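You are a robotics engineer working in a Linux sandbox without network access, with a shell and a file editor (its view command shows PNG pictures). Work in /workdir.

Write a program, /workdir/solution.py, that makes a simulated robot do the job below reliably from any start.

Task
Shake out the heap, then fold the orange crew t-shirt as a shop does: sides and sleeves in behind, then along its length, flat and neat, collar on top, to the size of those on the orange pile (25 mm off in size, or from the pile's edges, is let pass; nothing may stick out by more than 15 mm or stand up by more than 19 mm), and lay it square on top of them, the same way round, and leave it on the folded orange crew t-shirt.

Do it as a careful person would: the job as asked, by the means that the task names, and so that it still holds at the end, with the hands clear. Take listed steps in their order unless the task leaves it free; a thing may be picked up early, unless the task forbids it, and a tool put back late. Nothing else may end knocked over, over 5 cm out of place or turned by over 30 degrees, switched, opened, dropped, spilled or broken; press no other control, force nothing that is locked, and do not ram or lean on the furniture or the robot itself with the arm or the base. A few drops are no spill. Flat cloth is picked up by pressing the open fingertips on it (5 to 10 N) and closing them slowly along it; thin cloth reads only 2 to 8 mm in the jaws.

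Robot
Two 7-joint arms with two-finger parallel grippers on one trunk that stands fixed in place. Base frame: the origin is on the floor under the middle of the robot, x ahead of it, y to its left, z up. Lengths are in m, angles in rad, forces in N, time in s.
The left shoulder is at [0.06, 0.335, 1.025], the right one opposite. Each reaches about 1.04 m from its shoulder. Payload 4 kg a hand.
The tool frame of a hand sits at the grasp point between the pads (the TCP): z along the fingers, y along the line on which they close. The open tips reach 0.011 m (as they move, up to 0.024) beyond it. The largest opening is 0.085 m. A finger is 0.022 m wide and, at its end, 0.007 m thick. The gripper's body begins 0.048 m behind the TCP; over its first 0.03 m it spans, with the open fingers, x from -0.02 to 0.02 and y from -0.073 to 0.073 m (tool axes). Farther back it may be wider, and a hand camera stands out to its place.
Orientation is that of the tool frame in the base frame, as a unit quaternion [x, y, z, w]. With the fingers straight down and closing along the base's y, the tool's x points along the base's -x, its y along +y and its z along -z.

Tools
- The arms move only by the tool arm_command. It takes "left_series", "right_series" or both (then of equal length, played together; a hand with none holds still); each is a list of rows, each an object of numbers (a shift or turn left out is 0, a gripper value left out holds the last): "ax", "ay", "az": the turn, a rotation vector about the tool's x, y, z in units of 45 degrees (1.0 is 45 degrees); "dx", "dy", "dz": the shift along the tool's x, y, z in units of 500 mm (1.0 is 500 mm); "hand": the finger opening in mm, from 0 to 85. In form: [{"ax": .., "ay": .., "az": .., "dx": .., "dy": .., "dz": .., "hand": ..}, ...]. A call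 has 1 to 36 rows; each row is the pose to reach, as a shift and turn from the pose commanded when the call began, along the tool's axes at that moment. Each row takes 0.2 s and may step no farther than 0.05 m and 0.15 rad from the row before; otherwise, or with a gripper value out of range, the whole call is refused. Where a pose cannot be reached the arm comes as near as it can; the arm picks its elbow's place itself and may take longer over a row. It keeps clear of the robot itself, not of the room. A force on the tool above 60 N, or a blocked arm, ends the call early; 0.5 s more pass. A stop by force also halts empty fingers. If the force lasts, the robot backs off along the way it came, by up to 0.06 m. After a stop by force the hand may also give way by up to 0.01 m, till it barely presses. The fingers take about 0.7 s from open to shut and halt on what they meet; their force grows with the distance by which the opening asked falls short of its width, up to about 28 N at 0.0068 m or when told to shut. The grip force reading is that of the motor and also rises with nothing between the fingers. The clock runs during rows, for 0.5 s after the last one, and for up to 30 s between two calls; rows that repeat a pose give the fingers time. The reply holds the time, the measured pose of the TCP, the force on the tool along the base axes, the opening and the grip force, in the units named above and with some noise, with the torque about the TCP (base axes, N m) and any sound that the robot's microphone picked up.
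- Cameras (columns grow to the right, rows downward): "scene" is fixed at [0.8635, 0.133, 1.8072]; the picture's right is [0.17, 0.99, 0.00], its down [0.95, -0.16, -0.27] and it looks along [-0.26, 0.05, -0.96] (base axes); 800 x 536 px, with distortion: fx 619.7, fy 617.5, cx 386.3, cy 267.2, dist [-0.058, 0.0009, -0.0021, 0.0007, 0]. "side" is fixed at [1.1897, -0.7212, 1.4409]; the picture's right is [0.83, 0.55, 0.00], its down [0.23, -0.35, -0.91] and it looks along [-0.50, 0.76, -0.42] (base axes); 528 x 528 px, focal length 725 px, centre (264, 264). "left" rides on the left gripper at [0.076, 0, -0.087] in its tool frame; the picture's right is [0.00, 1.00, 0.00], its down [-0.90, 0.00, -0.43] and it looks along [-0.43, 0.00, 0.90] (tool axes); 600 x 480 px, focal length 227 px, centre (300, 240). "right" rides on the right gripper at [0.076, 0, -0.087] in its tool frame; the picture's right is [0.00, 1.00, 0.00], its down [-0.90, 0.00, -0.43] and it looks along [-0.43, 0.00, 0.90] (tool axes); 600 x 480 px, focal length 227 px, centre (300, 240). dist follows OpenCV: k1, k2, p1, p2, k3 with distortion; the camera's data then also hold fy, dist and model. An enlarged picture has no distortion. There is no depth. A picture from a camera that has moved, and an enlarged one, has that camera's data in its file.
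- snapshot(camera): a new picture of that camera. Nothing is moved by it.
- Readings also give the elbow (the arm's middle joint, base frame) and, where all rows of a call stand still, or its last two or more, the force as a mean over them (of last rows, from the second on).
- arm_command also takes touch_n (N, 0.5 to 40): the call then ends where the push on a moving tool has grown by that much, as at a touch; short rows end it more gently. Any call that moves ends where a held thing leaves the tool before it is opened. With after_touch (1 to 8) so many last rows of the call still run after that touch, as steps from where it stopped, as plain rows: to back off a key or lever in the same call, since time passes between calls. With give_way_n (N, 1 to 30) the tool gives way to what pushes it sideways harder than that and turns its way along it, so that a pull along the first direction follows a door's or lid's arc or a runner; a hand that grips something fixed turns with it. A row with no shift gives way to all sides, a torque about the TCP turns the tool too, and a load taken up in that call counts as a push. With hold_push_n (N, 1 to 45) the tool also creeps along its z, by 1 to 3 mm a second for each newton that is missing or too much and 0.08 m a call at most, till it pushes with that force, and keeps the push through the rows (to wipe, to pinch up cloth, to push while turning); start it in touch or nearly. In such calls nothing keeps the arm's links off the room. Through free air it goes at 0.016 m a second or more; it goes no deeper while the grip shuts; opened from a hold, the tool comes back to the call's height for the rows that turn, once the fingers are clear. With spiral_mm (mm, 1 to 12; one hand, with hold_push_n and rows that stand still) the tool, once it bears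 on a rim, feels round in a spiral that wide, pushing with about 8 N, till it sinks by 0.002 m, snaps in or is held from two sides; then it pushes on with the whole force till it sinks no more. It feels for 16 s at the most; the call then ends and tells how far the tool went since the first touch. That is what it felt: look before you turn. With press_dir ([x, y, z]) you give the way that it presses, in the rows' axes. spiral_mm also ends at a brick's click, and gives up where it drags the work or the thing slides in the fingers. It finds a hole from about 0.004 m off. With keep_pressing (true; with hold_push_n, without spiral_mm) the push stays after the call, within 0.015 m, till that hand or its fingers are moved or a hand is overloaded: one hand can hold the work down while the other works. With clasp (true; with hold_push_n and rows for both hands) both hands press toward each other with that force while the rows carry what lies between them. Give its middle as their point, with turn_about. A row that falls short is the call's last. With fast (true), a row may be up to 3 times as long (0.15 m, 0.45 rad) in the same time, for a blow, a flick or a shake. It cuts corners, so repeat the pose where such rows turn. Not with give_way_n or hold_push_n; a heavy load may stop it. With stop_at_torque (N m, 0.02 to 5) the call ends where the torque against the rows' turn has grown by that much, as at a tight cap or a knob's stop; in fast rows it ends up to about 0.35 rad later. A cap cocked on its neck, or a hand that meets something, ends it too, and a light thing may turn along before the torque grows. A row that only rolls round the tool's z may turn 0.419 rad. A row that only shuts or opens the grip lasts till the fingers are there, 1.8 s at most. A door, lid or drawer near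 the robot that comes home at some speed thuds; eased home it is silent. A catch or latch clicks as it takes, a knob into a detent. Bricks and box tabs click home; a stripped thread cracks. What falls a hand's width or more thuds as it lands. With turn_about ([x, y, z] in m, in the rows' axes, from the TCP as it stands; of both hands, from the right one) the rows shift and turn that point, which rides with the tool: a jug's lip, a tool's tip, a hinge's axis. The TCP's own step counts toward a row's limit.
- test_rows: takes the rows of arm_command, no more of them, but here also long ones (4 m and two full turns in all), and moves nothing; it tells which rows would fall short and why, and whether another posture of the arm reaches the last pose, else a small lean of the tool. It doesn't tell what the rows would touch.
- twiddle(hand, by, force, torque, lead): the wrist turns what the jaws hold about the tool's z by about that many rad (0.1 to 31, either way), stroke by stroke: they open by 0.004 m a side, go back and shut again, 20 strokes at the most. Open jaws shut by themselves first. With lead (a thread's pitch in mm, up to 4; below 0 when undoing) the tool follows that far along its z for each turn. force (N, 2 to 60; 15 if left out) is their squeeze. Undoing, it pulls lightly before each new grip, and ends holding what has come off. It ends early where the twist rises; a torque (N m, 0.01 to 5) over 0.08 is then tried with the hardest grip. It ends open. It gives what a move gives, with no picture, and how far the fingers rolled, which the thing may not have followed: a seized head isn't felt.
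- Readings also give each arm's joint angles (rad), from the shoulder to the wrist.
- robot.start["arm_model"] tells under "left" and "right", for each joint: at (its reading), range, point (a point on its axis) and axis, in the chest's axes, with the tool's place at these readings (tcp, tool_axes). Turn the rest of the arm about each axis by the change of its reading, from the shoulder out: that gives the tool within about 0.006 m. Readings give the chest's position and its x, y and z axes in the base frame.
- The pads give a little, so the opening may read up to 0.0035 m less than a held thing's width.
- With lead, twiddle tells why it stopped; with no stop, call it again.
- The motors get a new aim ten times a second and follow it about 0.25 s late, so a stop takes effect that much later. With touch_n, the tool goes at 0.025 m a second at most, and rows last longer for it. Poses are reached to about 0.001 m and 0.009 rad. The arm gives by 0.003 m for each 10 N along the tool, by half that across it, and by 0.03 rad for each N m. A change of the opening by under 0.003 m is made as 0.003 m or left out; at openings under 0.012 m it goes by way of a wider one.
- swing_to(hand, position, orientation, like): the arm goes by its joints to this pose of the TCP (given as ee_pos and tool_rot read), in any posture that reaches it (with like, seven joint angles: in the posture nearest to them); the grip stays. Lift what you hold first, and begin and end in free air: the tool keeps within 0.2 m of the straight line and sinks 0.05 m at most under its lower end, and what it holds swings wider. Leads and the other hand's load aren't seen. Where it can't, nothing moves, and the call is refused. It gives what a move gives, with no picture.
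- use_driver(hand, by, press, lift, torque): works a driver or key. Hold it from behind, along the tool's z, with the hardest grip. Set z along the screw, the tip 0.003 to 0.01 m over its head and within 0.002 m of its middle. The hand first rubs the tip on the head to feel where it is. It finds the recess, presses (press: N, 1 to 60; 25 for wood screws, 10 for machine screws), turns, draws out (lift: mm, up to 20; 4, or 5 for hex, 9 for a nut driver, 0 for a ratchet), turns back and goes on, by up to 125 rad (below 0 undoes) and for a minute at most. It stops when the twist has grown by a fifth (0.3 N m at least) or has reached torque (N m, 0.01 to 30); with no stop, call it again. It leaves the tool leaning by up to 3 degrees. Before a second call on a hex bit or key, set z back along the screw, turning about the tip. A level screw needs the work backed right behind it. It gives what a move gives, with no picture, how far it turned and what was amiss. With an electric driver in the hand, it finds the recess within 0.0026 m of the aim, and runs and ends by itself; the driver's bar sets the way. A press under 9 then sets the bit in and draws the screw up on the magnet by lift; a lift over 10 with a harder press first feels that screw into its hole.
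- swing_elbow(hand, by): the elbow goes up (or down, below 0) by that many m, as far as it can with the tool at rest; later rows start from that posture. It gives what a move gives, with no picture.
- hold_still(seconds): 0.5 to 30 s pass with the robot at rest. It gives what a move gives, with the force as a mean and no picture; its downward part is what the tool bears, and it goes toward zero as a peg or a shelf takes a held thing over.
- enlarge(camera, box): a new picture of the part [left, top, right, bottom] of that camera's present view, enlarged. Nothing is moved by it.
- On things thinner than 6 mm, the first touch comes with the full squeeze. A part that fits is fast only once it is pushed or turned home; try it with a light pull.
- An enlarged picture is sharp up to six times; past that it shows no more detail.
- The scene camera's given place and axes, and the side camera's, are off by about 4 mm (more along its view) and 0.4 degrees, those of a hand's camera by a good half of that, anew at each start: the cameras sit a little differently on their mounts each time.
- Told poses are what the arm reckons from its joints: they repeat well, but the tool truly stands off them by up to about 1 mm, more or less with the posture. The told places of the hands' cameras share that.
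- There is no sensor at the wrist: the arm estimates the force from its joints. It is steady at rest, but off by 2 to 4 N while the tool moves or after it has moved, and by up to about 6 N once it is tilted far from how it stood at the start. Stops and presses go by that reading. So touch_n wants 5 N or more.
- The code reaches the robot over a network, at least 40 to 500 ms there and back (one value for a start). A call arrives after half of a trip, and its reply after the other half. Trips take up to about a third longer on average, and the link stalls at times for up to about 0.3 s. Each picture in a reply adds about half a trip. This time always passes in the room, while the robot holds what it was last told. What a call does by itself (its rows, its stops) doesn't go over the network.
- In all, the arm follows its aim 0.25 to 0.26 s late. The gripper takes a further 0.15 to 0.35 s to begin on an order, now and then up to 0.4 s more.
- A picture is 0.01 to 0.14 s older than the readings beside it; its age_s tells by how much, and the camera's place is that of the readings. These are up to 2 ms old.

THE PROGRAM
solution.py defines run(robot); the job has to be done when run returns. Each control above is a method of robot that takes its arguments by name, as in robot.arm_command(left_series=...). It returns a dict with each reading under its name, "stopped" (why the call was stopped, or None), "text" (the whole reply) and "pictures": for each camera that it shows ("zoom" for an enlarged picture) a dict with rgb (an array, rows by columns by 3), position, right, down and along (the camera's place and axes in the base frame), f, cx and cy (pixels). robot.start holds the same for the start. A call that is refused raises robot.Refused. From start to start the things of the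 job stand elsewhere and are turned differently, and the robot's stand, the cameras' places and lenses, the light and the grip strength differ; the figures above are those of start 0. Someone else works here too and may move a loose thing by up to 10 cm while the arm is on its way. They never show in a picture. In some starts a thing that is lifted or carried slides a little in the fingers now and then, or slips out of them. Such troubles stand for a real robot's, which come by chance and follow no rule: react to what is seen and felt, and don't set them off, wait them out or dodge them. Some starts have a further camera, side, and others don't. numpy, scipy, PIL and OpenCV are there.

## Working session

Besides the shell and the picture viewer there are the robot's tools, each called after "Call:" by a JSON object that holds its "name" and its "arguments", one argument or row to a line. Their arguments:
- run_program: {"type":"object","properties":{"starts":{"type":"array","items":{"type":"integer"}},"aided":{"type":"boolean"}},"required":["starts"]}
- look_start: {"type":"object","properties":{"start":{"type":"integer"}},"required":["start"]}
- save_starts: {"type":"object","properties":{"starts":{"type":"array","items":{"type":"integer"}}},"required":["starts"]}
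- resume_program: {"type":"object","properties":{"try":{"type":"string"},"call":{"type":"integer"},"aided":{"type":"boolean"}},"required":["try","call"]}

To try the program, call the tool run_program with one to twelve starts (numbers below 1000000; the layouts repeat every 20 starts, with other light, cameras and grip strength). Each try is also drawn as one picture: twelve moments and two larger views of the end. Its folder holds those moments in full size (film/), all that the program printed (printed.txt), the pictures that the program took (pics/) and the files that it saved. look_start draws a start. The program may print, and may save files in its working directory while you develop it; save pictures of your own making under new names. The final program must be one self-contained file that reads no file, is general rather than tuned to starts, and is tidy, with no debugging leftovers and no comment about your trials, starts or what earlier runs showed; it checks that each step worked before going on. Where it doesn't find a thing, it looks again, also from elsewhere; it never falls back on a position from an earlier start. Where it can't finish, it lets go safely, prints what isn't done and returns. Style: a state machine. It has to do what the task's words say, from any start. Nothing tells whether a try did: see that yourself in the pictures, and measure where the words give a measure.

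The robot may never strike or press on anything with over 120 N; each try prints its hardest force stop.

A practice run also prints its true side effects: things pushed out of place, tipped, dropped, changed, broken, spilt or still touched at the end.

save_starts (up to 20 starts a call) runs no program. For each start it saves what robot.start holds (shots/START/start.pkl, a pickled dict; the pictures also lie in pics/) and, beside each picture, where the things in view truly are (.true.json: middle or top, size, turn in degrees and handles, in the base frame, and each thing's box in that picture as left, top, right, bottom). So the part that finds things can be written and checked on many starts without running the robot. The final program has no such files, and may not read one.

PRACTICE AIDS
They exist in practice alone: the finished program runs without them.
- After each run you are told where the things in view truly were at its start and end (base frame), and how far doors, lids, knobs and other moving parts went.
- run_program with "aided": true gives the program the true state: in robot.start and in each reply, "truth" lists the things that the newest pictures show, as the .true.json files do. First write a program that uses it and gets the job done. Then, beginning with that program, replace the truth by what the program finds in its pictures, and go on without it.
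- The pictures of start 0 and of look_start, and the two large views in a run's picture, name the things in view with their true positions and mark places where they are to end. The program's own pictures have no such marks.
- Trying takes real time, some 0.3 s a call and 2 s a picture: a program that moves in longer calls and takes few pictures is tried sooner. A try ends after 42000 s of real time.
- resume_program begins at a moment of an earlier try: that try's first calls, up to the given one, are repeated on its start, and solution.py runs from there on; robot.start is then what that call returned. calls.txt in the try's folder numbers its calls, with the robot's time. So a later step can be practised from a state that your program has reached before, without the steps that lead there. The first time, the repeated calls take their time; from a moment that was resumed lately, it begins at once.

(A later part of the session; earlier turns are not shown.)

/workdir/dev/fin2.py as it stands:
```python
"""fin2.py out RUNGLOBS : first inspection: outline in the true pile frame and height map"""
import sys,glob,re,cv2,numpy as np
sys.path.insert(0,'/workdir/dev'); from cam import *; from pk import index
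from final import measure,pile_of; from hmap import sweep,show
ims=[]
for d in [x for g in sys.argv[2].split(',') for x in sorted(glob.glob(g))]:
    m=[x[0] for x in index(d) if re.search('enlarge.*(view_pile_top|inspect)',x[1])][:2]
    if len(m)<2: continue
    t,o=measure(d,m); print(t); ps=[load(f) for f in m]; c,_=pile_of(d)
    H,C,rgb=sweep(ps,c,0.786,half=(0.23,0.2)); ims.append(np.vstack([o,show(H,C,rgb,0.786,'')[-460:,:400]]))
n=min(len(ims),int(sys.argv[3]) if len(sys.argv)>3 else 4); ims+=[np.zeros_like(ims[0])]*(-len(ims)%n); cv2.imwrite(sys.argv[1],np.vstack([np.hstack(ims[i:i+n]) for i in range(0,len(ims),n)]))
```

Call:
{"name": "run_program", "arguments": {
  "starts": [4000,4026,4055,4064,4088,4111,4134,4157,4172,4198,4219,4222],
  "aided": true
}}

```text
start 4000: the program ran to its end; ended at 234 s after 114 calls; force stops 0; side effects: none; picture: runs/013_start4000/film.png
truly, at the start (base frame, m): orange pile top [0.72, 0.431, 0.785], turned -76.0 degrees; orange crew t-shirt middle [0.644, 0.025, 0.781], its own corners (two of the hem, then the upper outer ends) [[0.549, 0.012, 0.749], [0.652, 0.047, 0.741], [0.558, -0.082, 0.748], [0.569, 0.089, 0.741]], the middle of its top edge [0.75, -0.01, 0.744], 12% lying open; folded orange crew t-shirt middle [0.718, 0.436, 0.778], turned -75.0 degrees; folded orange crew t-shirt middle [0.723, 0.432, 0.758], turned -78.0 degrees; shirt board middle [0.72, 0.431, 0.744], turned -76.0 degrees
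truly, at the end (base frame, m): orange pile top [0.72, 0.431, 0.785], turned -76.0 degrees; orange crew t-shirt middle [0.691, 0.424, 0.802], its own corners (two of the hem, then the upper outer ends) [[0.793, 0.53, 0.792], [0.818, 0.39, 0.803], [0.792, 0.379, 0.808], [0.773, 0.488, 0.793]], the middle of its top edge [0.867, 0.478, 0.79], 29% lying open; folded orange crew t-shirt middle [0.718, 0.436, 0.778], turned -75.0 degrees; folded orange crew t-shirt middle [0.723, 0.432, 0.758], turned -78.0 degrees
Done: the shirt lies folded on the pile.

start 4026: the program ran to its end; ended at 221 s after 114 calls; force stops 0; side effects: none; picture: runs/013_start4026/film.png
truly, at the start (base frame, m): orange pile top [0.65, 0.444, 0.785], turned -84.0 degrees; orange crew t-shirt middle [0.644, 0.025, 0.781], its own corners (two of the hem, then the upper outer ends) [[0.549, 0.012, 0.749], [0.652, 0.047, 0.741], [0.558, -0.082, 0.748], [0.569, 0.089, 0.741]], the middle of its top edge [0.75, -0.01, 0.744], 12% lying open; folded orange crew t-shirt middle [0.649, 0.449, 0.778], turned -82.0 degrees; folded orange crew t-shirt middle [0.654, 0.45, 0.758], turned -85.0 degrees; shirt board middle [0.65, 0.444, 0.744], turned -84.0 degrees
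truly, at the end (base frame, m): orange pile top [0.65, 0.444, 0.785], turned -84.0 degrees; orange crew t-shirt middle [0.629, 0.436, 0.8], its own corners (two of the hem, then the upper outer ends) [[0.771, 0.538, 0.793], [0.745, 0.374, 0.798], [0.75, 0.409, 0.794], [0.721, 0.511, 0.802]], the middle of its top edge [0.811, 0.453, 0.79], 30% lying open; folded orange crew t-shirt middle [0.649, 0.449, 0.778], turned -82.0 degrees; folded orange crew t-shirt middle [0.654, 0.45, 0.758], turned -85.0 degrees
Done: the shirt lies folded on the pile.

start 4055: the program ran to its end; ended at 314 s after 164 calls; force stops 0; side effects: ct tee is still touched; picture: runs/013_start4055/film.png
truly, at the start (base frame, m): orange pile top [0.671, 0.441, 0.785], turned -111.0 degrees; orange crew t-shirt middle [0.656, -0.005, 0.781], its own corners (two of the hem, then the upper outer ends) [[0.751, 0.007, 0.749], [0.648, -0.027, 0.741], [0.742, 0.102, 0.748], [0.731, -0.07, 0.741]], the middle of its top edge [0.55, 0.029, 0.744], 12% lying open; folded orange crew t-shirt middle [0.673, 0.446, 0.778], turned -110.0 degrees; folded orange crew t-shirt middle [0.672, 0.447, 0.758], turned -112.0 degrees; shirt board middle [0.671, 0.441, 0.744], turned -111.0 degrees
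truly, at the end (base frame, m): orange pile top [0.671, 0.441, 0.785], turned -111.0 degrees; orange crew t-shirt middle [0.601, -0.103, 0.747], its own corners (two of the hem, then the upper outer ends) [[0.956, -0.293, 0.745], [0.867, 0.14, 0.754], [0.526, 0.112, 0.773], [0.47, -0.441, 0.757]], the middle of its top edge [0.552, -0.092, 0.754], 69% lying open; shirt board middle [0.671, 0.441, 0.744], turned -111.0 degrees; folded orange crew t-shirt middle [0.673, 0.446, 0.778], turned -110.0 degrees; folded orange crew t-shirt middle [0.672, 0.447, 0.758], turned -112.0 degrees
fold_length the folded shirt is not of the pile's size
error Wall()

start 4064: the program ran to its end; ended at 230 s after 118 calls; force stops 0; side effects: none; picture: runs/013_start4064/film.png
truly, at the start (base frame, m): orange pile top [0.713, 0.45, 0.785], turned -86.0 degrees; orange crew t-shirt middle [0.656, -0.005, 0.781], its own corners (two of the hem, then the upper outer ends) [[0.751, 0.007, 0.749], [0.648, -0.027, 0.741], [0.742, 0.102, 0.748], [0.731, -0.07, 0.741]], the middle of its top edge [0.55, 0.029, 0.744], 12% lying open; folded orange crew t-shirt middle [0.712, 0.456, 0.778], turned -85.0 degrees; folded orange crew t-shirt middle [0.717, 0.453, 0.758], turned -88.0 degrees; shirt board middle [0.713, 0.45, 0.744], turned -86.0 degrees
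truly, at the end (base frame, m): orange pile top [0.712, 0.45, 0.785], turned -86.0 degrees; orange crew t-shirt middle [0.687, 0.45, 0.803], its own corners (two of the hem, then the upper outer ends) [[0.809, 0.562, 0.793], [0.8, 0.376, 0.796], [0.784, 0.4, 0.798], [0.769, 0.542, 0.802]], the middle of its top edge [0.874, 0.457, 0.79], 30% lying open; folded orange crew t-shirt middle [0.712, 0.456, 0.778], turned -85.0 degrees; folded orange crew t-shirt middle [0.717, 0.453, 0.758], turned -88.0 degrees
Done: the shirt lies folded on the pile.

start 4088: the program ran to its end; ended at 234 s after 114 calls; force stops 0; side effects: none; picture: runs/013_start4088/film.png
truly, at the start (base frame, m): orange pile top [0.673, 0.426, 0.785], turned -75.0 degrees; orange crew t-shirt middle [0.644, 0.025, 0.781], its own corners (two of the hem, then the upper outer ends) [[0.549, 0.012, 0.749], [0.652, 0.047, 0.741], [0.558, -0.082, 0.748], [0.569, 0.089, 0.741]], the middle of its top edge [0.75, -0.01, 0.744], 12% lying open; folded orange crew t-shirt middle [0.671, 0.432, 0.778], turned -74.0 degrees; folded orange crew t-shirt middle [0.675, 0.426, 0.758], turned -77.0 degrees; shirt board middle [0.673, 0.426, 0.744], turned -75.0 degrees
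truly, at the end (base frame, m): orange pile top [0.673, 0.426, 0.785], turned -75.0 degrees; orange crew t-shirt middle [0.649, 0.416, 0.802], its own corners (two of the hem, then the upper outer ends) [[0.756, 0.537, 0.79], [0.787, 0.37, 0.797], [0.755, 0.387, 0.804], [0.717, 0.513, 0.804]], the middle of its top edge [0.824, 0.452, 0.79], 30% lying open; folded orange crew t-shirt middle [0.671, 0.432, 0.778], turned -74.0 degrees; folded orange crew t-shirt middle [0.675, 0.426, 0.758], turned -77.0 degrees
Done: the shirt lies folded on the pile.

start 4111: the program ran to its end; ended at 246 s after 115 calls; force stops 0; side effects: none; picture: runs/013_start4111/film.png
truly, at the start (base frame, m): orange pile top [0.658, 0.425, 0.785], turned -75.0 degrees; orange crew t-shirt middle [0.644, 0.025, 0.781], its own corners (two of the hem, then the upper outer ends) [[0.549, 0.012, 0.749], [0.652, 0.047, 0.741], [0.558, -0.082, 0.748], [0.569, 0.089, 0.741]], the middle of its top edge [0.75, -0.01, 0.744], 12% lying open; folded orange crew t-shirt middle [0.656, 0.43, 0.778], turned -74.0 degrees; folded orange crew t-shirt middle [0.66, 0.425, 0.758], turned -76.0 degrees; shirt board middle [0.658, 0.425, 0.744], turned -75.0 degrees
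truly, at the end (base frame, m): orange pile top [0.657, 0.425, 0.785], turned -75.0 degrees; orange crew t-shirt middle [0.638, 0.419, 0.802], its own corners (two of the hem, then the upper outer ends) [[0.711, 0.53, 0.797], [0.747, 0.379, 0.792], [0.748, 0.382, 0.793], [0.728, 0.515, 0.789]], the middle of its top edge [0.835, 0.461, 0.79], 31% lying open; folded orange crew t-shirt middle [0.656, 0.43, 0.778], turned -74.0 degrees; folded orange crew t-shirt middle [0.66, 0.425, 0.758], turned -76.0 degrees
Done: the shirt lies folded on the pile.

start 4134: the program ran to its end; ended at 287 s after 114 calls; force stops 0; side effects: none; picture: runs/013_start4134/film.png
truly, at the start (base frame, m): orange pile top [0.715, 0.419, 0.785], turned -102.0 degrees; orange crew t-shirt middle [0.644, 0.025, 0.781], its own corners (two of the hem, then the upper outer ends) [[0.549, 0.012, 0.749], [0.652, 0.047, 0.741], [0.558, -0.082, 0.748], [0.569, 0.089, 0.741]], the middle of its top edge [0.75, -0.009, 0.744], 12% lying open; folded orange crew t-shirt middle [0.716, 0.425, 0.778], turned -101.0 degrees; folded orange crew t-shirt middle [0.718, 0.418, 0.758], turned -104.0 degrees
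truly, at the end (base frame, m): orange pile top [0.715, 0.419, 0.785], turned -102.0 degrees; orange crew t-shirt middle [0.703, 0.429, 0.8], its own corners (two of the hem, then the upper outer ends) [[0.811, 0.507, 0.796], [0.772, 0.335, 0.793], [0.798, 0.363, 0.791], [0.821, 0.458, 0.789]], the middle of its top edge [0.907, 0.399, 0.786], 32% lying open; folded orange crew t-shirt middle [0.716, 0.425, 0.778], turned -101.0 degrees; folded orange crew t-shirt middle [0.718, 0.418, 0.758], turned -104.0 degrees
Done: the shirt lies folded on the pile.

start 4157: the program ran to its end; ended at 234 s after 115 calls; force stops 0; side effects: none; picture: runs/013_start4157/film.png
truly, at the start (base frame, m): orange pile top [0.648, 0.423, 0.785], turned -83.0 degrees; orange crew t-shirt middle [0.644, 0.025, 0.781], its own corners (two of the hem, then the upper outer ends) [[0.549, 0.012, 0.749], [0.652, 0.047, 0.741], [0.558, -0.082, 0.748], [0.569, 0.089, 0.741]], the middle of its top edge [0.75, -0.01, 0.744], 12% lying open; folded orange crew t-shirt middle [0.647, 0.429, 0.778], turned -82.0 degrees; folded orange crew t-shirt middle [0.652, 0.43, 0.758], turned -84.0 degrees; shirt board middle [0.648, 0.423, 0.744], turned -83.0 degrees
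truly, at the end (base frame, m): orange pile top [0.648, 0.423, 0.785], turned -83.0 degrees; orange crew t-shirt middle [0.621, 0.412, 0.801], its own corners (two of the hem, then the upper outer ends) [[0.712, 0.514, 0.794], [0.731, 0.326, 0.797], [0.735, 0.394, 0.789], [0.724, 0.487, 0.796]], the middle of its top edge [0.808, 0.436, 0.79], 30% lying open; folded orange crew t-shirt middle [0.647, 0.429, 0.778], turned -82.0 degrees; folded orange crew t-shirt middle [0.652, 0.43, 0.758], turned -84.0 degrees
Done: the shirt lies folded on the pile.

start 4172: the program ran to its end; ended at 351 s after 174 calls; force stops 0; side effects: ct tee is still touched; picture: runs/013_start4172/film.png
truly, at the start (base frame, m): orange pile top [0.711, 0.407, 0.785], turned -96.0 degrees; orange crew t-shirt middle [0.656, -0.005, 0.781], its own corners (two of the hem, then the upper outer ends) [[0.751, 0.007, 0.749], [0.648, -0.027, 0.741], [0.742, 0.102, 0.748], [0.731, -0.07, 0.741]], the middle of its top edge [0.55, 0.029, 0.744], 12% lying open; folded orange crew t-shirt middle [0.711, 0.413, 0.778], turned -94.0 degrees; folded orange crew t-shirt middle [0.716, 0.399, 0.758], turned -97.0 degrees; shirt board middle [0.711, 0.407, 0.744], turned -96.0 degrees
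truly, at the end (base frame, m): orange pile top [0.711, 0.407, 0.785], turned -96.0 degrees; orange crew t-shirt middle [0.604, -0.41, 0.851], its own corners (two of the hem, then the upper outer ends) [[0.63, -0.131, 0.742], [0.636, -0.319, 0.77], [0.61, -0.566, 1.194], [0.704, -0.292, 0.741]], the middle of its top edge [0.663, -0.567, 0.836], 19% lying open
draw_flat no cloth in the left hand
take_hem a corner lies out of the left hand's reach
take_hem a corner lies out of the left hand's reach
take_hem a corner lies out of the left hand's reach
error Wall()

start 4198: the program ran to its end; ended at 325 s after 167 calls; force stops 0; side effects: ct tee is still touched; picture: runs/013_start4198/film.png
truly, at the start (base frame, m): orange pile top [0.638, 0.4, 0.785], turned -78.0 degrees; orange crew t-shirt middle [0.656, -0.005, 0.781], its own corners (two of the hem, then the upper outer ends) [[0.751, 0.007, 0.749], [0.648, -0.027, 0.741], [0.742, 0.102, 0.748], [0.731, -0.07, 0.741]], the middle of its top edge [0.55, 0.029, 0.744], 12% lying open; folded orange crew t-shirt middle [0.636, 0.406, 0.778], turned -77.0 degrees; folded orange crew t-shirt middle [0.641, 0.404, 0.758], turned -80.0 degrees; shirt board middle [0.638, 0.4, 0.744], turned -78.0 degrees
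truly, at the end (base frame, m): orange pile top [0.638, 0.4, 0.785], turned -78.0 degrees; orange crew t-shirt middle [0.738, -0.161, 0.744], its own corners (two of the hem, then the upper outer ends) [[0.361, -0.22, 0.71], [0.48, 0.138, 0.747], [1.028, 0.084, 0.76], [0.719, -0.384, 0.749]], the middle of its top edge [1.018, -0.308, 0.757], 80% lying open; caulk tube middle [1.289, 0.129, 0.664], turned -84.0 degrees; caulk tube middle [1.299, 0.208, 0.664], turned -22.0 degrees; caulk tube middle [1.296, 0.287, 0.664], turned -107.0 degrees; caulk tube middle [1.367, 0.135, 0.664], turned -38.0 degrees; caulk tube middle [1.293, 0.361, 0.664], turned -65.0 degrees; caulk tube middle [1.398, 0.206, 0.664], turned -46.0 degrees
span no cloth in the left hand
take_hem a corner lies out of the left hand's reach
error Wall()

start 4219: the program ran to its end; ended at 318 s after 142 calls; force stops 0; side effects: ct tee is still touched; picture: runs/013_start4219/film.png
truly, at the start (base frame, m): orange pile top [0.642, 0.444, 0.785], turned -89.0 degrees; orange crew t-shirt middle [0.644, 0.025, 0.781], its own corners (two of the hem, then the upper outer ends) [[0.549, 0.012, 0.749], [0.652, 0.047, 0.741], [0.558, -0.082, 0.748], [0.569, 0.089, 0.741]], the middle of its top edge [0.75, -0.009, 0.744], 12% lying open; folded orange crew t-shirt middle [0.642, 0.449, 0.778], turned -88.0 degrees; folded orange crew t-shirt middle [0.647, 0.443, 0.758], turned -90.0 degrees
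truly, at the end (base frame, m): orange pile top [0.642, 0.444, 0.785], turned -89.0 degrees; orange crew t-shirt middle [0.519, -0.164, 0.747], its own corners (two of the hem, then the upper outer ends) [[0.762, 0.011, 0.761], [0.431, 0.239, 0.778], [0.732, -0.123, 0.743], [0.554, -0.46, 0.695]], the middle of its top edge [0.507, -0.426, 0.742], 52% lying open; folded orange crew t-shirt middle [0.647, 0.443, 0.758], turned -90.0 degrees; folded orange crew t-shirt middle [0.642, 0.449, 0.778], turned -88.0 degrees; shirt board middle [0.642, 0.444, 0.744], turned -89.0 degrees
span no cloth in the right hand
error Wall()

start 4222: the program ran to its end; ended at 234 s after 117 calls; force stops 0; side effects: none; picture: runs/013_start4222/film.png
truly, at the start (base frame, m): orange pile top [0.708, 0.397, 0.785], turned -81.0 degrees; orange crew t-shirt middle [0.644, 0.025, 0.781], its own corners (two of the hem, then the upper outer ends) [[0.549, 0.012, 0.749], [0.652, 0.047, 0.741], [0.558, -0.082, 0.748], [0.569, 0.089, 0.741]], the middle of its top edge [0.75, -0.01, 0.744], 12% lying open; folded orange crew t-shirt middle [0.707, 0.403, 0.778], turned -80.0 degrees; folded orange crew t-shirt middle [0.712, 0.404, 0.758], turned -82.0 degrees; shirt board middle [0.708, 0.397, 0.744], turned -81.0 degrees
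truly, at the end (base frame, m): orange pile top [0.708, 0.397, 0.785], turned -81.0 degrees; orange crew t-shirt middle [0.663, -0.14, 0.743], its own corners (two of the hem, then the upper outer ends) [[1.017, 0.091, 0.742], [1.03, -0.362, 0.755], [0.471, -0.447, 0.748], [0.445, 0.121, 0.743]], the middle of its top edge [0.384, -0.143, 0.713], 91% lying open
span no cloth in the left hand
flat again
```

```bash
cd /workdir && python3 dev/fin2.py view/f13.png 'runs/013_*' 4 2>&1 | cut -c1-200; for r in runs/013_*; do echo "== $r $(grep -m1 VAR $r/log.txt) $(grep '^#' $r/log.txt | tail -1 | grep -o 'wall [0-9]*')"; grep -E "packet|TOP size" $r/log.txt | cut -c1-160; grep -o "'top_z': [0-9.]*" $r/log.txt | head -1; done
```

```text
4000 L  143  144  146  145  138  135  135 | R -134 -141 -144 -140 -140 -140 -138 | near -196 -196 -196 far  166 | size 292 x 365
4026 L  149  147  145  140  139  134  133 | R -145 -149 -145 -145 -143 -143 -136 | near -182 -192 -197 far  171 | size 300 x 369
4064 L  152  152  151  144  143  139  136 | R -145 -151 -145 -146 -144 -134 -137 | near -185 -190 -194 far  177 | size 305 x 374
4088 L  142  144  141  138  138  136  133 | R -151 -157 -156 -151 -150 -148 -146 | near -182 -187 -188 far  172 | size 301 x 363
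4111 L  150  151  149  145  144  138  143 | R -130 -130 -137 -139 -137 -131 -130 | near -184 -194 -191 far  182 | size 290 x 377
4134 L  155  156  154  152  148  145  141 | R -129 -127 -137 -131 -130 -130 -131 | near -187 -187 -179 far  204 | size 296 x 392
4157 L  132  140  138  134  132  131  131 | R -143 -144 -150 -149 -149 -144 -142 | near -190 -198 -205 far  174 | size 292 x 381
== runs/013_start4000 VAR 0 (0.015, '') wall 9058
   packet [0.363, -0.122] 0.8 0.328 0.28
   TOP size [0.369, 0.295] lo [-0.194, -0.145] hi [0.175, 0.15] h [0.036, 0.039, 0.045]
'top_z': 0.825
== runs/013_start4026 VAR 6 (0.015, '') wall 8819
   packet [0.36, -0.089] 3.2 0.336 0.278
   TOP size [0.374, 0.301] lo [-0.196, -0.156] hi [0.178, 0.146] h [0.027, 0.028, 0.04]
'top_z': 0.825
== runs/013_start4055 VAR 15 (0.015, '') wall 12104
   packet [0.366, -0.087] 1.4 0.312 0.278
== runs/013_start4064 VAR 4 (0.015, '') wall 9060
   packet [0.36, -0.089] 2.2 0.338 0.274
   TOP size [0.373, 0.306] lo [-0.194, -0.152] hi [0.179, 0.154] h [0.031, 0.036, 0.048]
'top_z': 0.832
== runs/013_start4088 VAR 8 (0.021, '') wall 9573
   packet [0.362, -0.117] -1.5 0.338 0.29
   TOP size [0.362, 0.303] lo [-0.19, -0.156] hi [0.173, 0.147] h [0.028, 0.031, 0.039]
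'top_z': 0.826
== runs/013_start4111 VAR 11 (0.021, '') wall 9770
   packet [0.365, -0.125] 0.7 0.347 0.278
   TOP size [0.377, 0.291] lo [-0.191, -0.145] hi [0.186, 0.146] h [0.025, 0.031, 0.042]
'top_z': 0.829
== runs/013_start4134 VAR 14 (0.021, '') wall 10033
   packet [0.364, -0.08] 0.9 0.351 0.276
   TOP size [0.39, 0.296] lo [-0.186, -0.141] hi [0.204, 0.155] h [0.018, 0.021, 0.031]
'top_z': 0.826
== runs/013_start4157 VAR 17 (0.021, '') wall 9144
   packet [0.366, -0.097] 1.3 0.341 0.282
   TOP size [0.384, 0.296] lo [-0.203, -0.154] hi [0.182, 0.143] h [0.028, 0.033, 0.042]
'top_z': 0.827
== runs/013_start4172 VAR 12 (0.015, 'slip') wall 12167
== runs/013_start4198 VAR 18 (0.015, 'far') wall 12209
== runs/013_start4219 VAR 19 (0.015, 'left') wall 12002
== runs/013_start4222 VAR 2 (0.015, 'centre') wall 10681
```

View /workdir/view/f13.png

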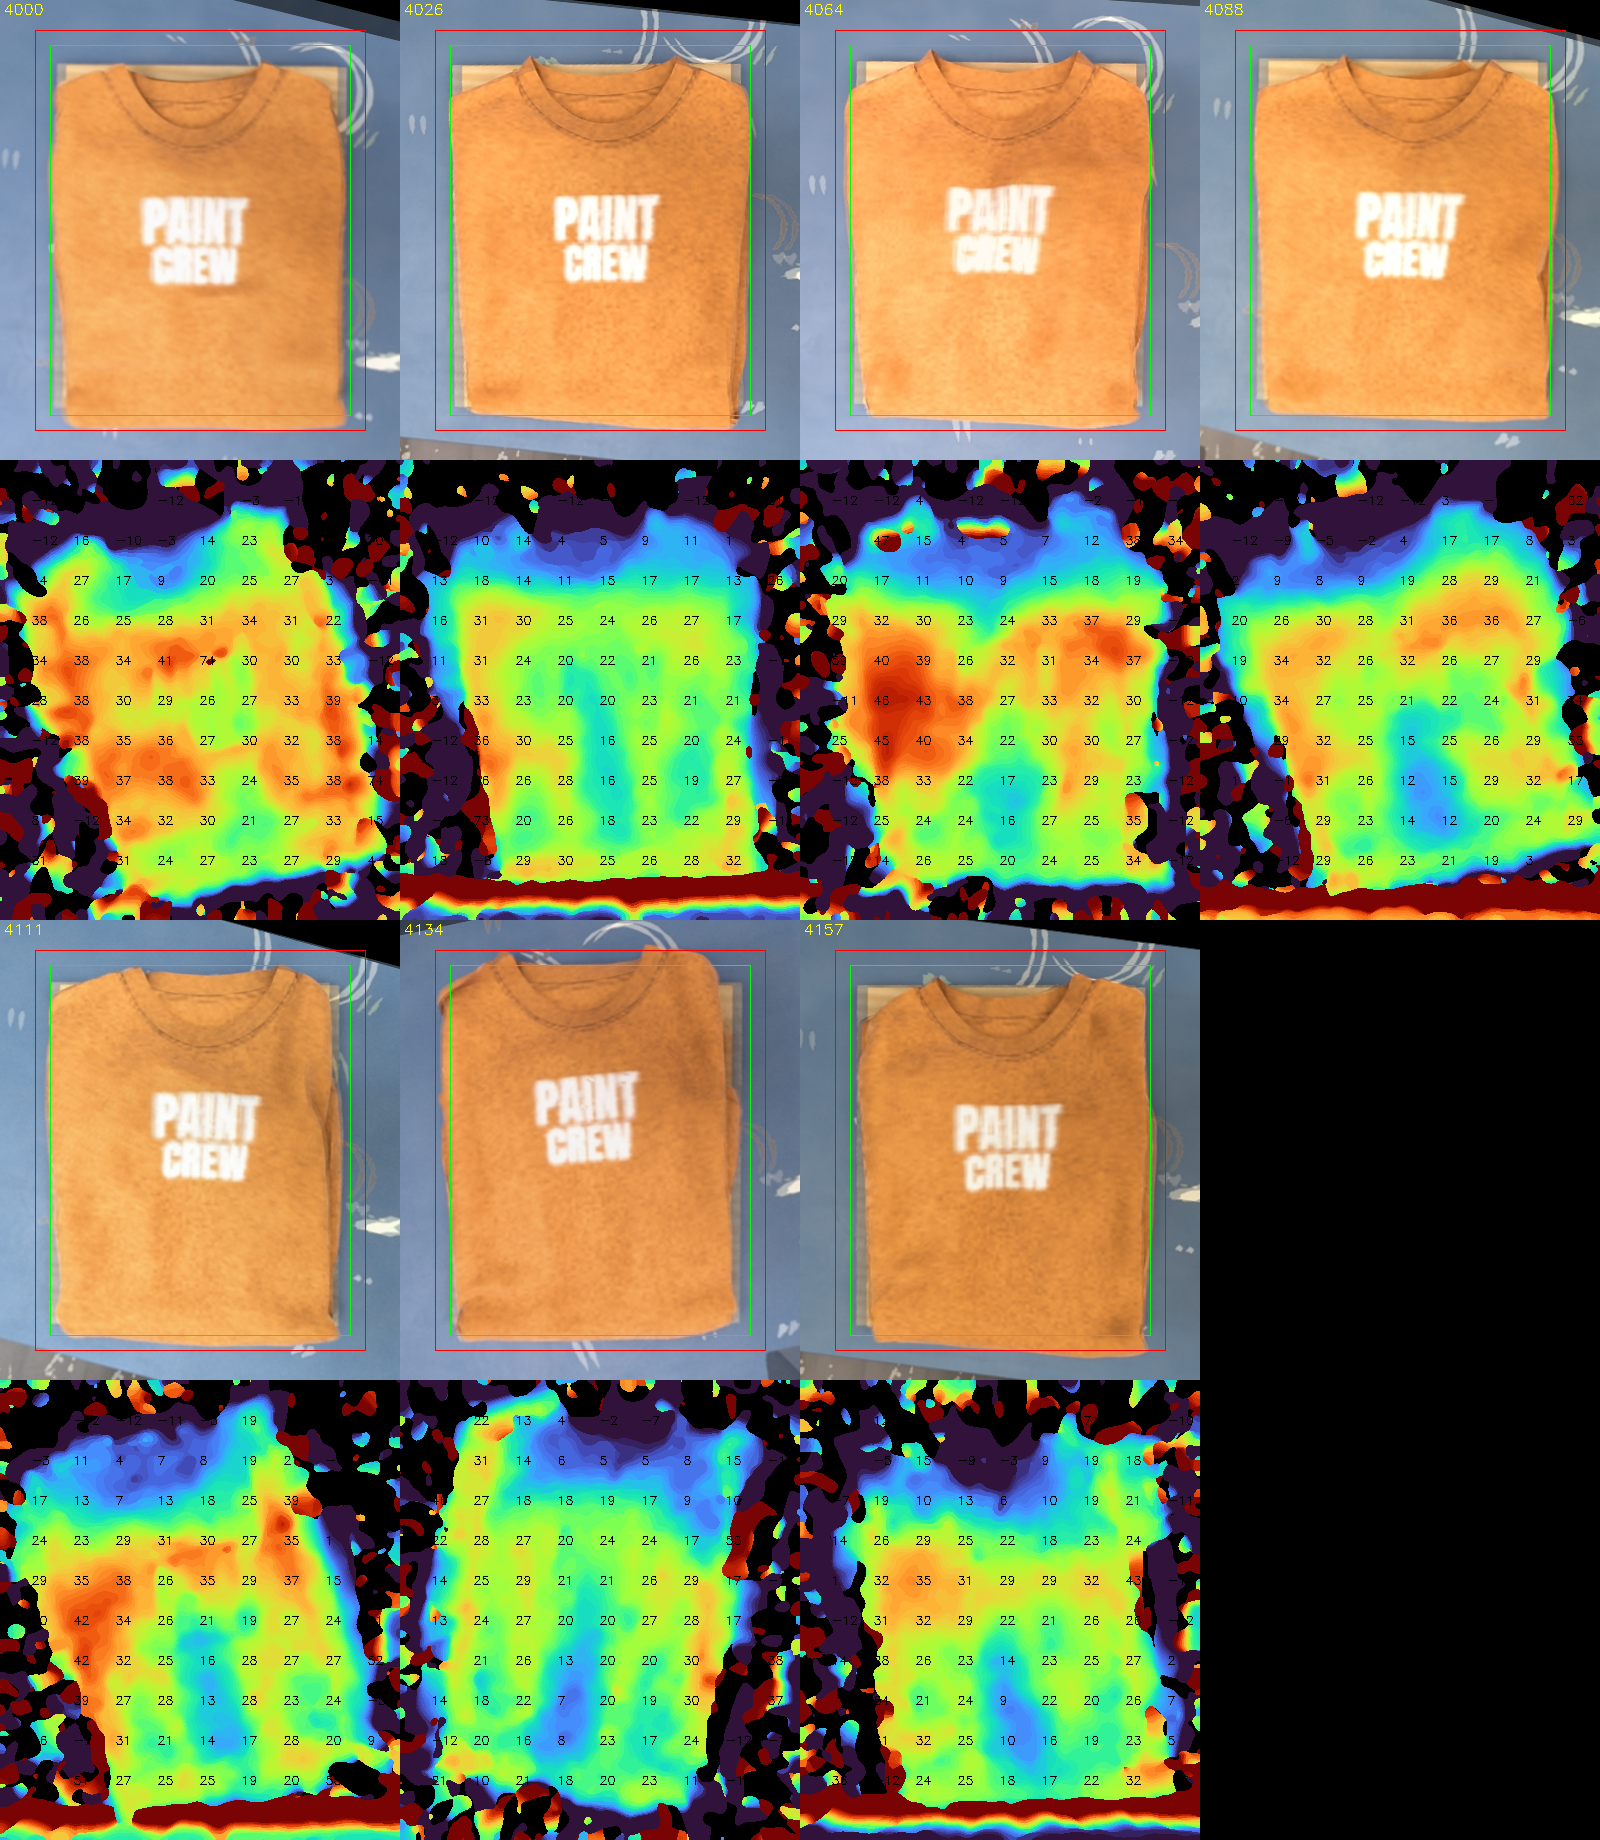

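View /workdir/runs/013_start4000/film.png

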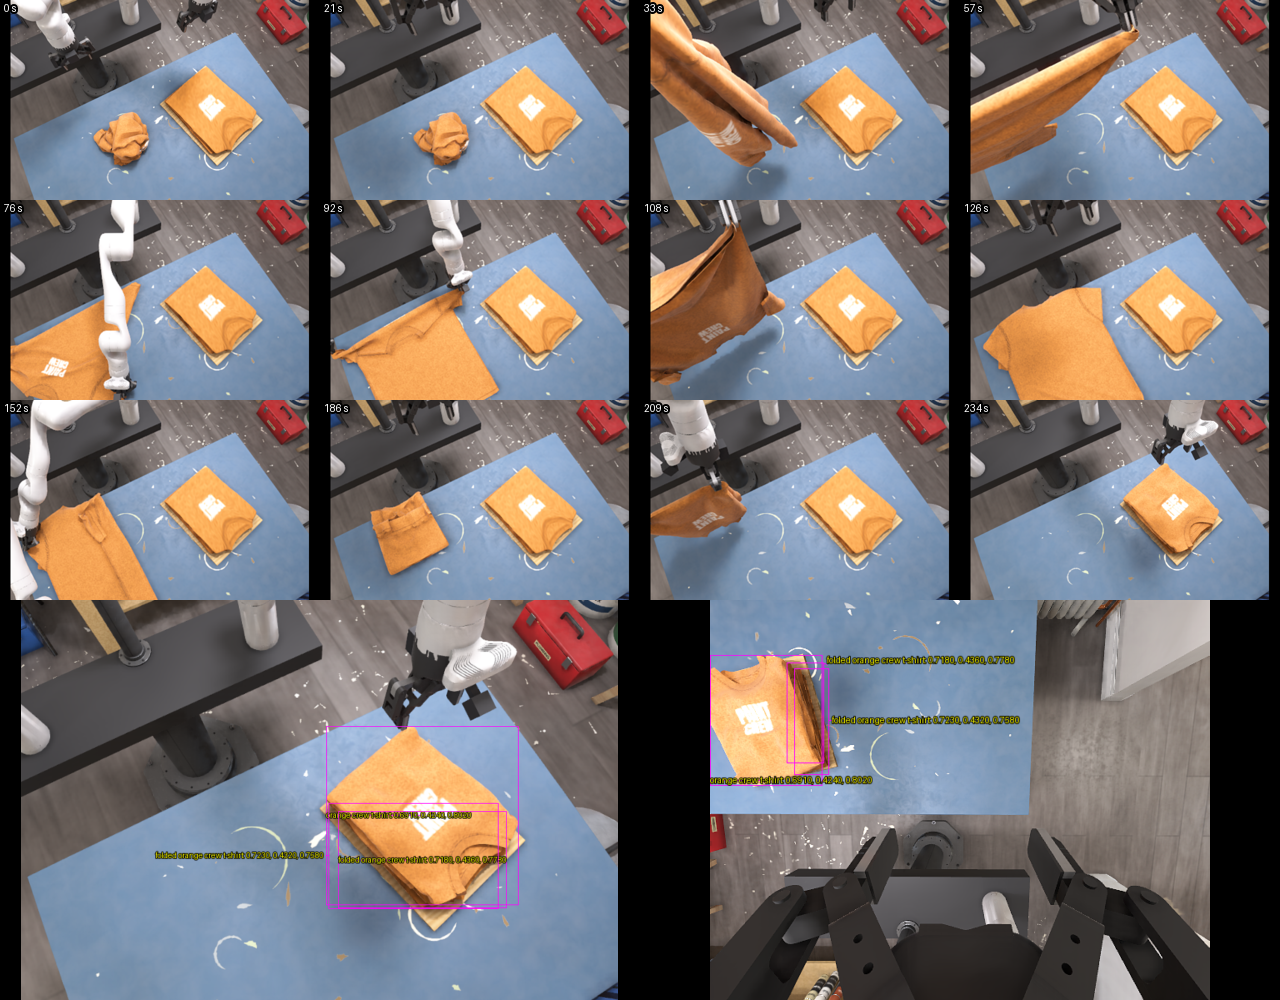

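```bash
cd /workdir && for r in 4000 4026 4055 4064 4088 4111 4134 4157; do echo "== $r"; grep -E "survey area" runs/013_start$r/log.txt | tail -1 | cut -c1-150;  grep -A40 "STATE fold_length" runs/013_start$r/log.txt | grep -E "spot|pinch\[6|fold_length\[|^     K" | grep -v "spot.*goal -\?0\.[0-9]* " | awk '/^     K/{n++; if(n!=1&&n!=5)next} {print}' | cut -c1-175 | head -6; done
```

```text
== 4000
   survey area 0.319 print False hem ([1.028, -0.107], 0.021, True, 0.675)
   spot left [0.993, 0.015] deeper 0.0 open 0.038 goal [-0.501, -0.004] key dist [0.072, 0.2, 0.58, 0.559, 0.619]
   spot right [0.995, -0.251] deeper 0.0 open 0.038 goal [-0.501, -0.004] key dist [0.202, 0.073, 0.546, 0.573, 0.621]
     K [[1.021, -0.051, 0.755], [1.022, -0.183, 0.758], [0.452, -0.194, 0.761], [0.444, -0.094, 0.756], [0.388, -0.118, 0.708]] 0.52 0.79
#82 fold_length/grasp/grasp/pinch[6] t 174.5 wall 6449 L [0.987, 0.003, 0.752] 5.6 4.7 [-2.2, -0.1, 7.6] R [0.996, -0.233, 0.752] 4.0 8.2 [1.1, -0.6, 8.1]
#86 fold_length/fold_length[16] t 181.5 wall 6904 L [0.49, 0.002, 0.78] 2.8 34.0 [0.7, -0.8, 1.1] R [0.485, -0.237, 0.781] 3.6 7.2 [0.6, 0.2, 1.7]
     K [[0.538, -0.069, 0.776], [0.512, -0.199, 0.783], [0.437, -0.194, 0.757], [0.429, -0.096, 0.751], [0.385, -0.118, 0.699]] 0.25 0.794
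== 4026
   survey area 0.328 print False hem ([1.04, -0.063], 0.053, True, 0.69)
   spot left [1.004, 0.055] deeper 0.0 open 0.038 goal [-0.515, -0.008] key dist [0.075, 0.196, 0.589, 0.563, 0.641]
   spot right [1.008, -0.213] deeper 0.0 open 0.038 goal [-0.515, -0.008] key dist [0.198, 0.074, 0.577, 0.574, 0.639]
     K [[1.027, -0.016, 0.762], [1.021, -0.14, 0.755], [0.44, -0.114, 0.753], [0.454, -0.063, 0.757], [0.381, -0.094, 0.72]] 0.5 0.789
#82 fold_length/grasp/grasp/pinch[6] t 165.5 wall 6197 L [0.999, 0.031, 0.753] 3.1 31.3 [-3.2, 3.9, 7.1] R [1.004, -0.204, 0.751] 3.1 32.2 [-1.2, -0.4, 7.5]
#86 fold_length/fold_length[16] t 172.1 wall 6665 L [0.484, 0.025, 0.78] 3.1 31.5 [0.4, 1.9, 0.2] R [0.486, -0.211, 0.782] 3.1 32.1 [0.7, -0.2, 0.3]
     K [[0.528, -0.034, 0.783], [0.505, -0.15, 0.786], [0.424, -0.119, 0.752], [0.433, -0.064, 0.751], [0.385, -0.1, 0.703]] 0.24 0.794
== 4055
   survey area 0.242 print False hem ([0.918, -0.073], 0.138, False, 0.516)
   spot left [1.006, 0.047] deeper 0.0 open 0.038 goal [-0.524, -0.003] key dist [0.068, 0.201, 0.59, 0.526, 0.631]
   spot right [1.007, -0.205] deeper 0.0 open 0.038 goal [-0.524, -0.003] key dist [0.187, 0.052, 0.561, 0.56, 0.631]
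     K [[1.023, -0.019, 0.753], [1.015, -0.154, 0.758], [0.449, -0.149, 0.755], [0.483, -0.009, 0.756], [0.388, -0.084, 0.71]] 0.52 0.784
#82 fold_length/grasp/grasp/pinch[6] t 171.5 wall 7007 L [1.001, 0.03, 0.752] 3.9 11.6 [-1.7, 0.6, 8.2] R [1.009, -0.19, 0.751] 3.2 44.6 [-2.2, 2.9, 8.8]
#86 fold_length/fold_length[16] t 177.4 wall 7382 L [0.481, 0.03, 0.779] 3.9 11.1 [1.7, 0.3, -0.1] R [0.474, -0.194, 0.784] 3.2 44.7 [-0.6, 1.4, -0.9]
     K [[0.522, -0.024, 0.79], [0.486, -0.153, 0.786], [0.422, -0.151, 0.753], [0.45, -0.015, 0.749], [0.388, -0.085, 0.688]] 0.25 0.803
== 4064
   survey area 0.322 print False hem ([1.031, -0.071], 0.013, True, 0.68)
   spot left [1.004, 0.049] deeper 0.0 open 0.038 goal [-0.514, -0.006] key dist [0.081, 0.189, 0.579, 0.546, 0.629]
   spot right [1.006, -0.205] deeper 0.0 open 0.038 goal [-0.514, -0.006] key dist [0.178, 0.067, 0.564, 0.567, 0.631]
     K [[1.027, -0.028, 0.755], [1.019, -0.139, 0.76], [0.449, -0.117, 0.759], [0.465, -0.037, 0.757], [0.388, -0.081, 0.711]] 0.51 0.783
#85 fold_length/grasp/grasp/pinch[6] t 173.4 wall 6442 L [1.006, 0.033, 0.753] 3.1 28.1 [2.2, 3.9, 8.0] R [1.004, -0.189, 0.75] 6.6 4.5 [-1.0, -0.9, 8.1]
#89 fold_length/fold_length[16] t 180.2 wall 6910 L [0.487, 0.028, 0.779] 3.1 27.4 [1.5, 0.6, 0.3] R [0.493, -0.194, 0.781] 3.5 27.6 [1.2, -0.5, -0.4]
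     K [[0.529, -0.018, 0.786], [0.514, -0.161, 0.794], [0.437, -0.117, 0.759], [0.451, -0.037, 0.758], [0.387, -0.083, 0.703]] 0.26 0.795
== 4088
   survey area 0.323 print False hem ([1.033, -0.131], -0.015, True, 0.684)
   spot left [0.986, -0.005] deeper 0.0 open 0.038 goal [-0.468, 0.015] key dist [0.097, 0.217, 0.563, 0.497, 0.615]
   spot right [0.977, -0.269] deeper 0.0 open 0.038 goal [-0.468, 0.015] key dist [0.186, 0.063, 0.531, 0.532, 0.611]
     K [[1.03, -0.091, 0.76], [1.017, -0.22, 0.757], [0.453, -0.186, 0.76], [0.491, -0.052, 0.772], [0.383, -0.126, 0.718]] 0.52 0.774
#82 fold_length/grasp/grasp/pinch[6] t 179.1 wall 7025 L [0.982, -0.026, 0.753] 3.2 29.0 [-2.3, -1.4, 6.9] R [0.979, -0.256, 0.749] 4.0 8.2 [-2.9, -3.5, 8.8]
#86 fold_length/fold_length[14] t 184.6 wall 7367 L [0.512, -0.006, 0.782] 2.8 28.5 [0.0, 0.5, -0.4] R [0.504, -0.242, 0.78] 3.2 5.7 [0.6, -0.2, -0.2]
     K [[0.579, -0.055, 0.787], [0.543, -0.196, 0.786], [0.447, -0.185, 0.759], [0.468, -0.048, 0.77], [0.383, -0.128, 0.71]] 0.26 0.796
== 4111
   survey area 0.317 print False hem ([1.03, -0.116], 0.032, True, 0.676)
   spot left [0.994, 0.013] deeper 0.0 open 0.038 goal [-0.516, -0.009] key dist [0.072, 0.194, 0.587, 0.548, 0.623]
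   spot right [0.999, -0.245] deeper 0.0 open 0.038 goal [-0.516, -0.009] key dist [0.196, 0.07, 0.552, 0.571, 0.62]
     K [[1.028, -0.051, 0.755], [1.023, -0.179, 0.762], [0.449, -0.204, 0.762], [0.454, -0.076, 0.757], [0.389, -0.133, 0.711]] 0.51 0.775
#82 fold_length/grasp/grasp/pinch[6] t 183.5 wall 7063 L [1.007, -0.007, 0.753] 2.0 37.9 [0.0, -0.5, 7.9] R [1.008, -0.234, 0.751] 5.9 5.2 [0.0, -0.6, 8.2]
#86 fold_length/fold_length[16] t 190.2 wall 7460 L [0.487, -0.013, 0.78] 2.0 37.4 [2.5, 1.9, 0.4] R [0.494, -0.24, 0.782] 2.9 37.7 [0.1, 0.3, 1.9]
     K [[0.519, -0.063, 0.789], [0.484, -0.183, 0.792], [0.438, -0.204, 0.761], [0.444, -0.076, 0.756], [0.386, -0.132, 0.706]] 0.27 0.799
== 4134
   survey area 0.316 print False hem ([1.025, -0.07], 0.015, True, 0.672)
   spot left [1.006, 0.063] deeper 0.0 open 0.038 goal [-0.532, -0.013] key dist [0.064, 0.2, 0.576, 0.569, 0.634]
   spot right [1.012, -0.195] deeper 0.0 open 0.038 goal [-0.532, -0.013] key dist [0.196, 0.059, 0.557, 0.585, 0.633]
     K [[1.02, 0.001, 0.76], [1.012, -0.136, 0.758], [0.46, -0.119, 0.76], [0.447, -0.044, 0.756], [0.389, -0.084, 0.711]] 0.51 0.782
#82 fold_length/grasp/grasp/pinch[6] t 212.7 wall 7622 L [1.009, 0.045, 0.753] 1.6 22.5 [-6.3, -1.1, 7.6] R [1.012, -0.178, 0.751] 4.4 5.8 [-1.2, -1.4, 8.0]
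#86 fold_length/fold_length[16] t 221.2 wall 8102 L [0.472, 0.036, 0.781] 1.6 22.8 [-0.9, 0.3, -1.1] R [0.48, -0.191, 0.78] 3.2 3.4 [1.2, -1.4, 0.3]
     K [[0.506, -0.013, 0.782], [0.463, -0.124, 0.778], [0.449, -0.118, 0.761], [0.441, -0.043, 0.758], [0.389, -0.082, 0.708]] 0.27 0.802
== 4157
   survey area 0.316 print False hem ([1.031, -0.093], 0.017, True, 0.672)
   spot left [1.001, 0.039] deeper 0.0 open 0.038 goal [-0.508, 0.002] key dist [0.066, 0.189, 0.588, 0.558, 0.642]
   spot right [1.0, -0.225] deeper 0.0 open 0.038 goal [-0.508, 0.002] key dist [0.202, 0.076, 0.576, 0.571, 0.638]
     K [[1.021, -0.024, 0.749], [1.013, -0.15, 0.763], [0.434, -0.116, 0.753], [0.452, -0.065, 0.756], [0.374, -0.101, 0.729]] 0.5 0.787
#82 fold_length/grasp/grasp/pinch[6] t 174.5 wall 6403 L [1.004, 0.019, 0.753] 4.8 5.0 [0.2, -1.6, 7.3] R [0.993, -0.211, 0.75] 3.2 31.9 [-4.3, -1.1, 8.8]
#86 fold_length/fold_length[16] t 180.6 wall 6776 L [0.483, 0.024, 0.783] 4.0 3.9 [2.6, 0.6, -0.4] R [0.493, -0.21, 0.781] 3.2 31.7 [0.4, -2.5, 1.3]
     K [[0.518, -0.034, 0.777], [0.482, -0.131, 0.794], [0.428, -0.119, 0.753], [0.442, -0.066, 0.75], [0.374, -0.099, 0.717]] 0.25 0.794
```

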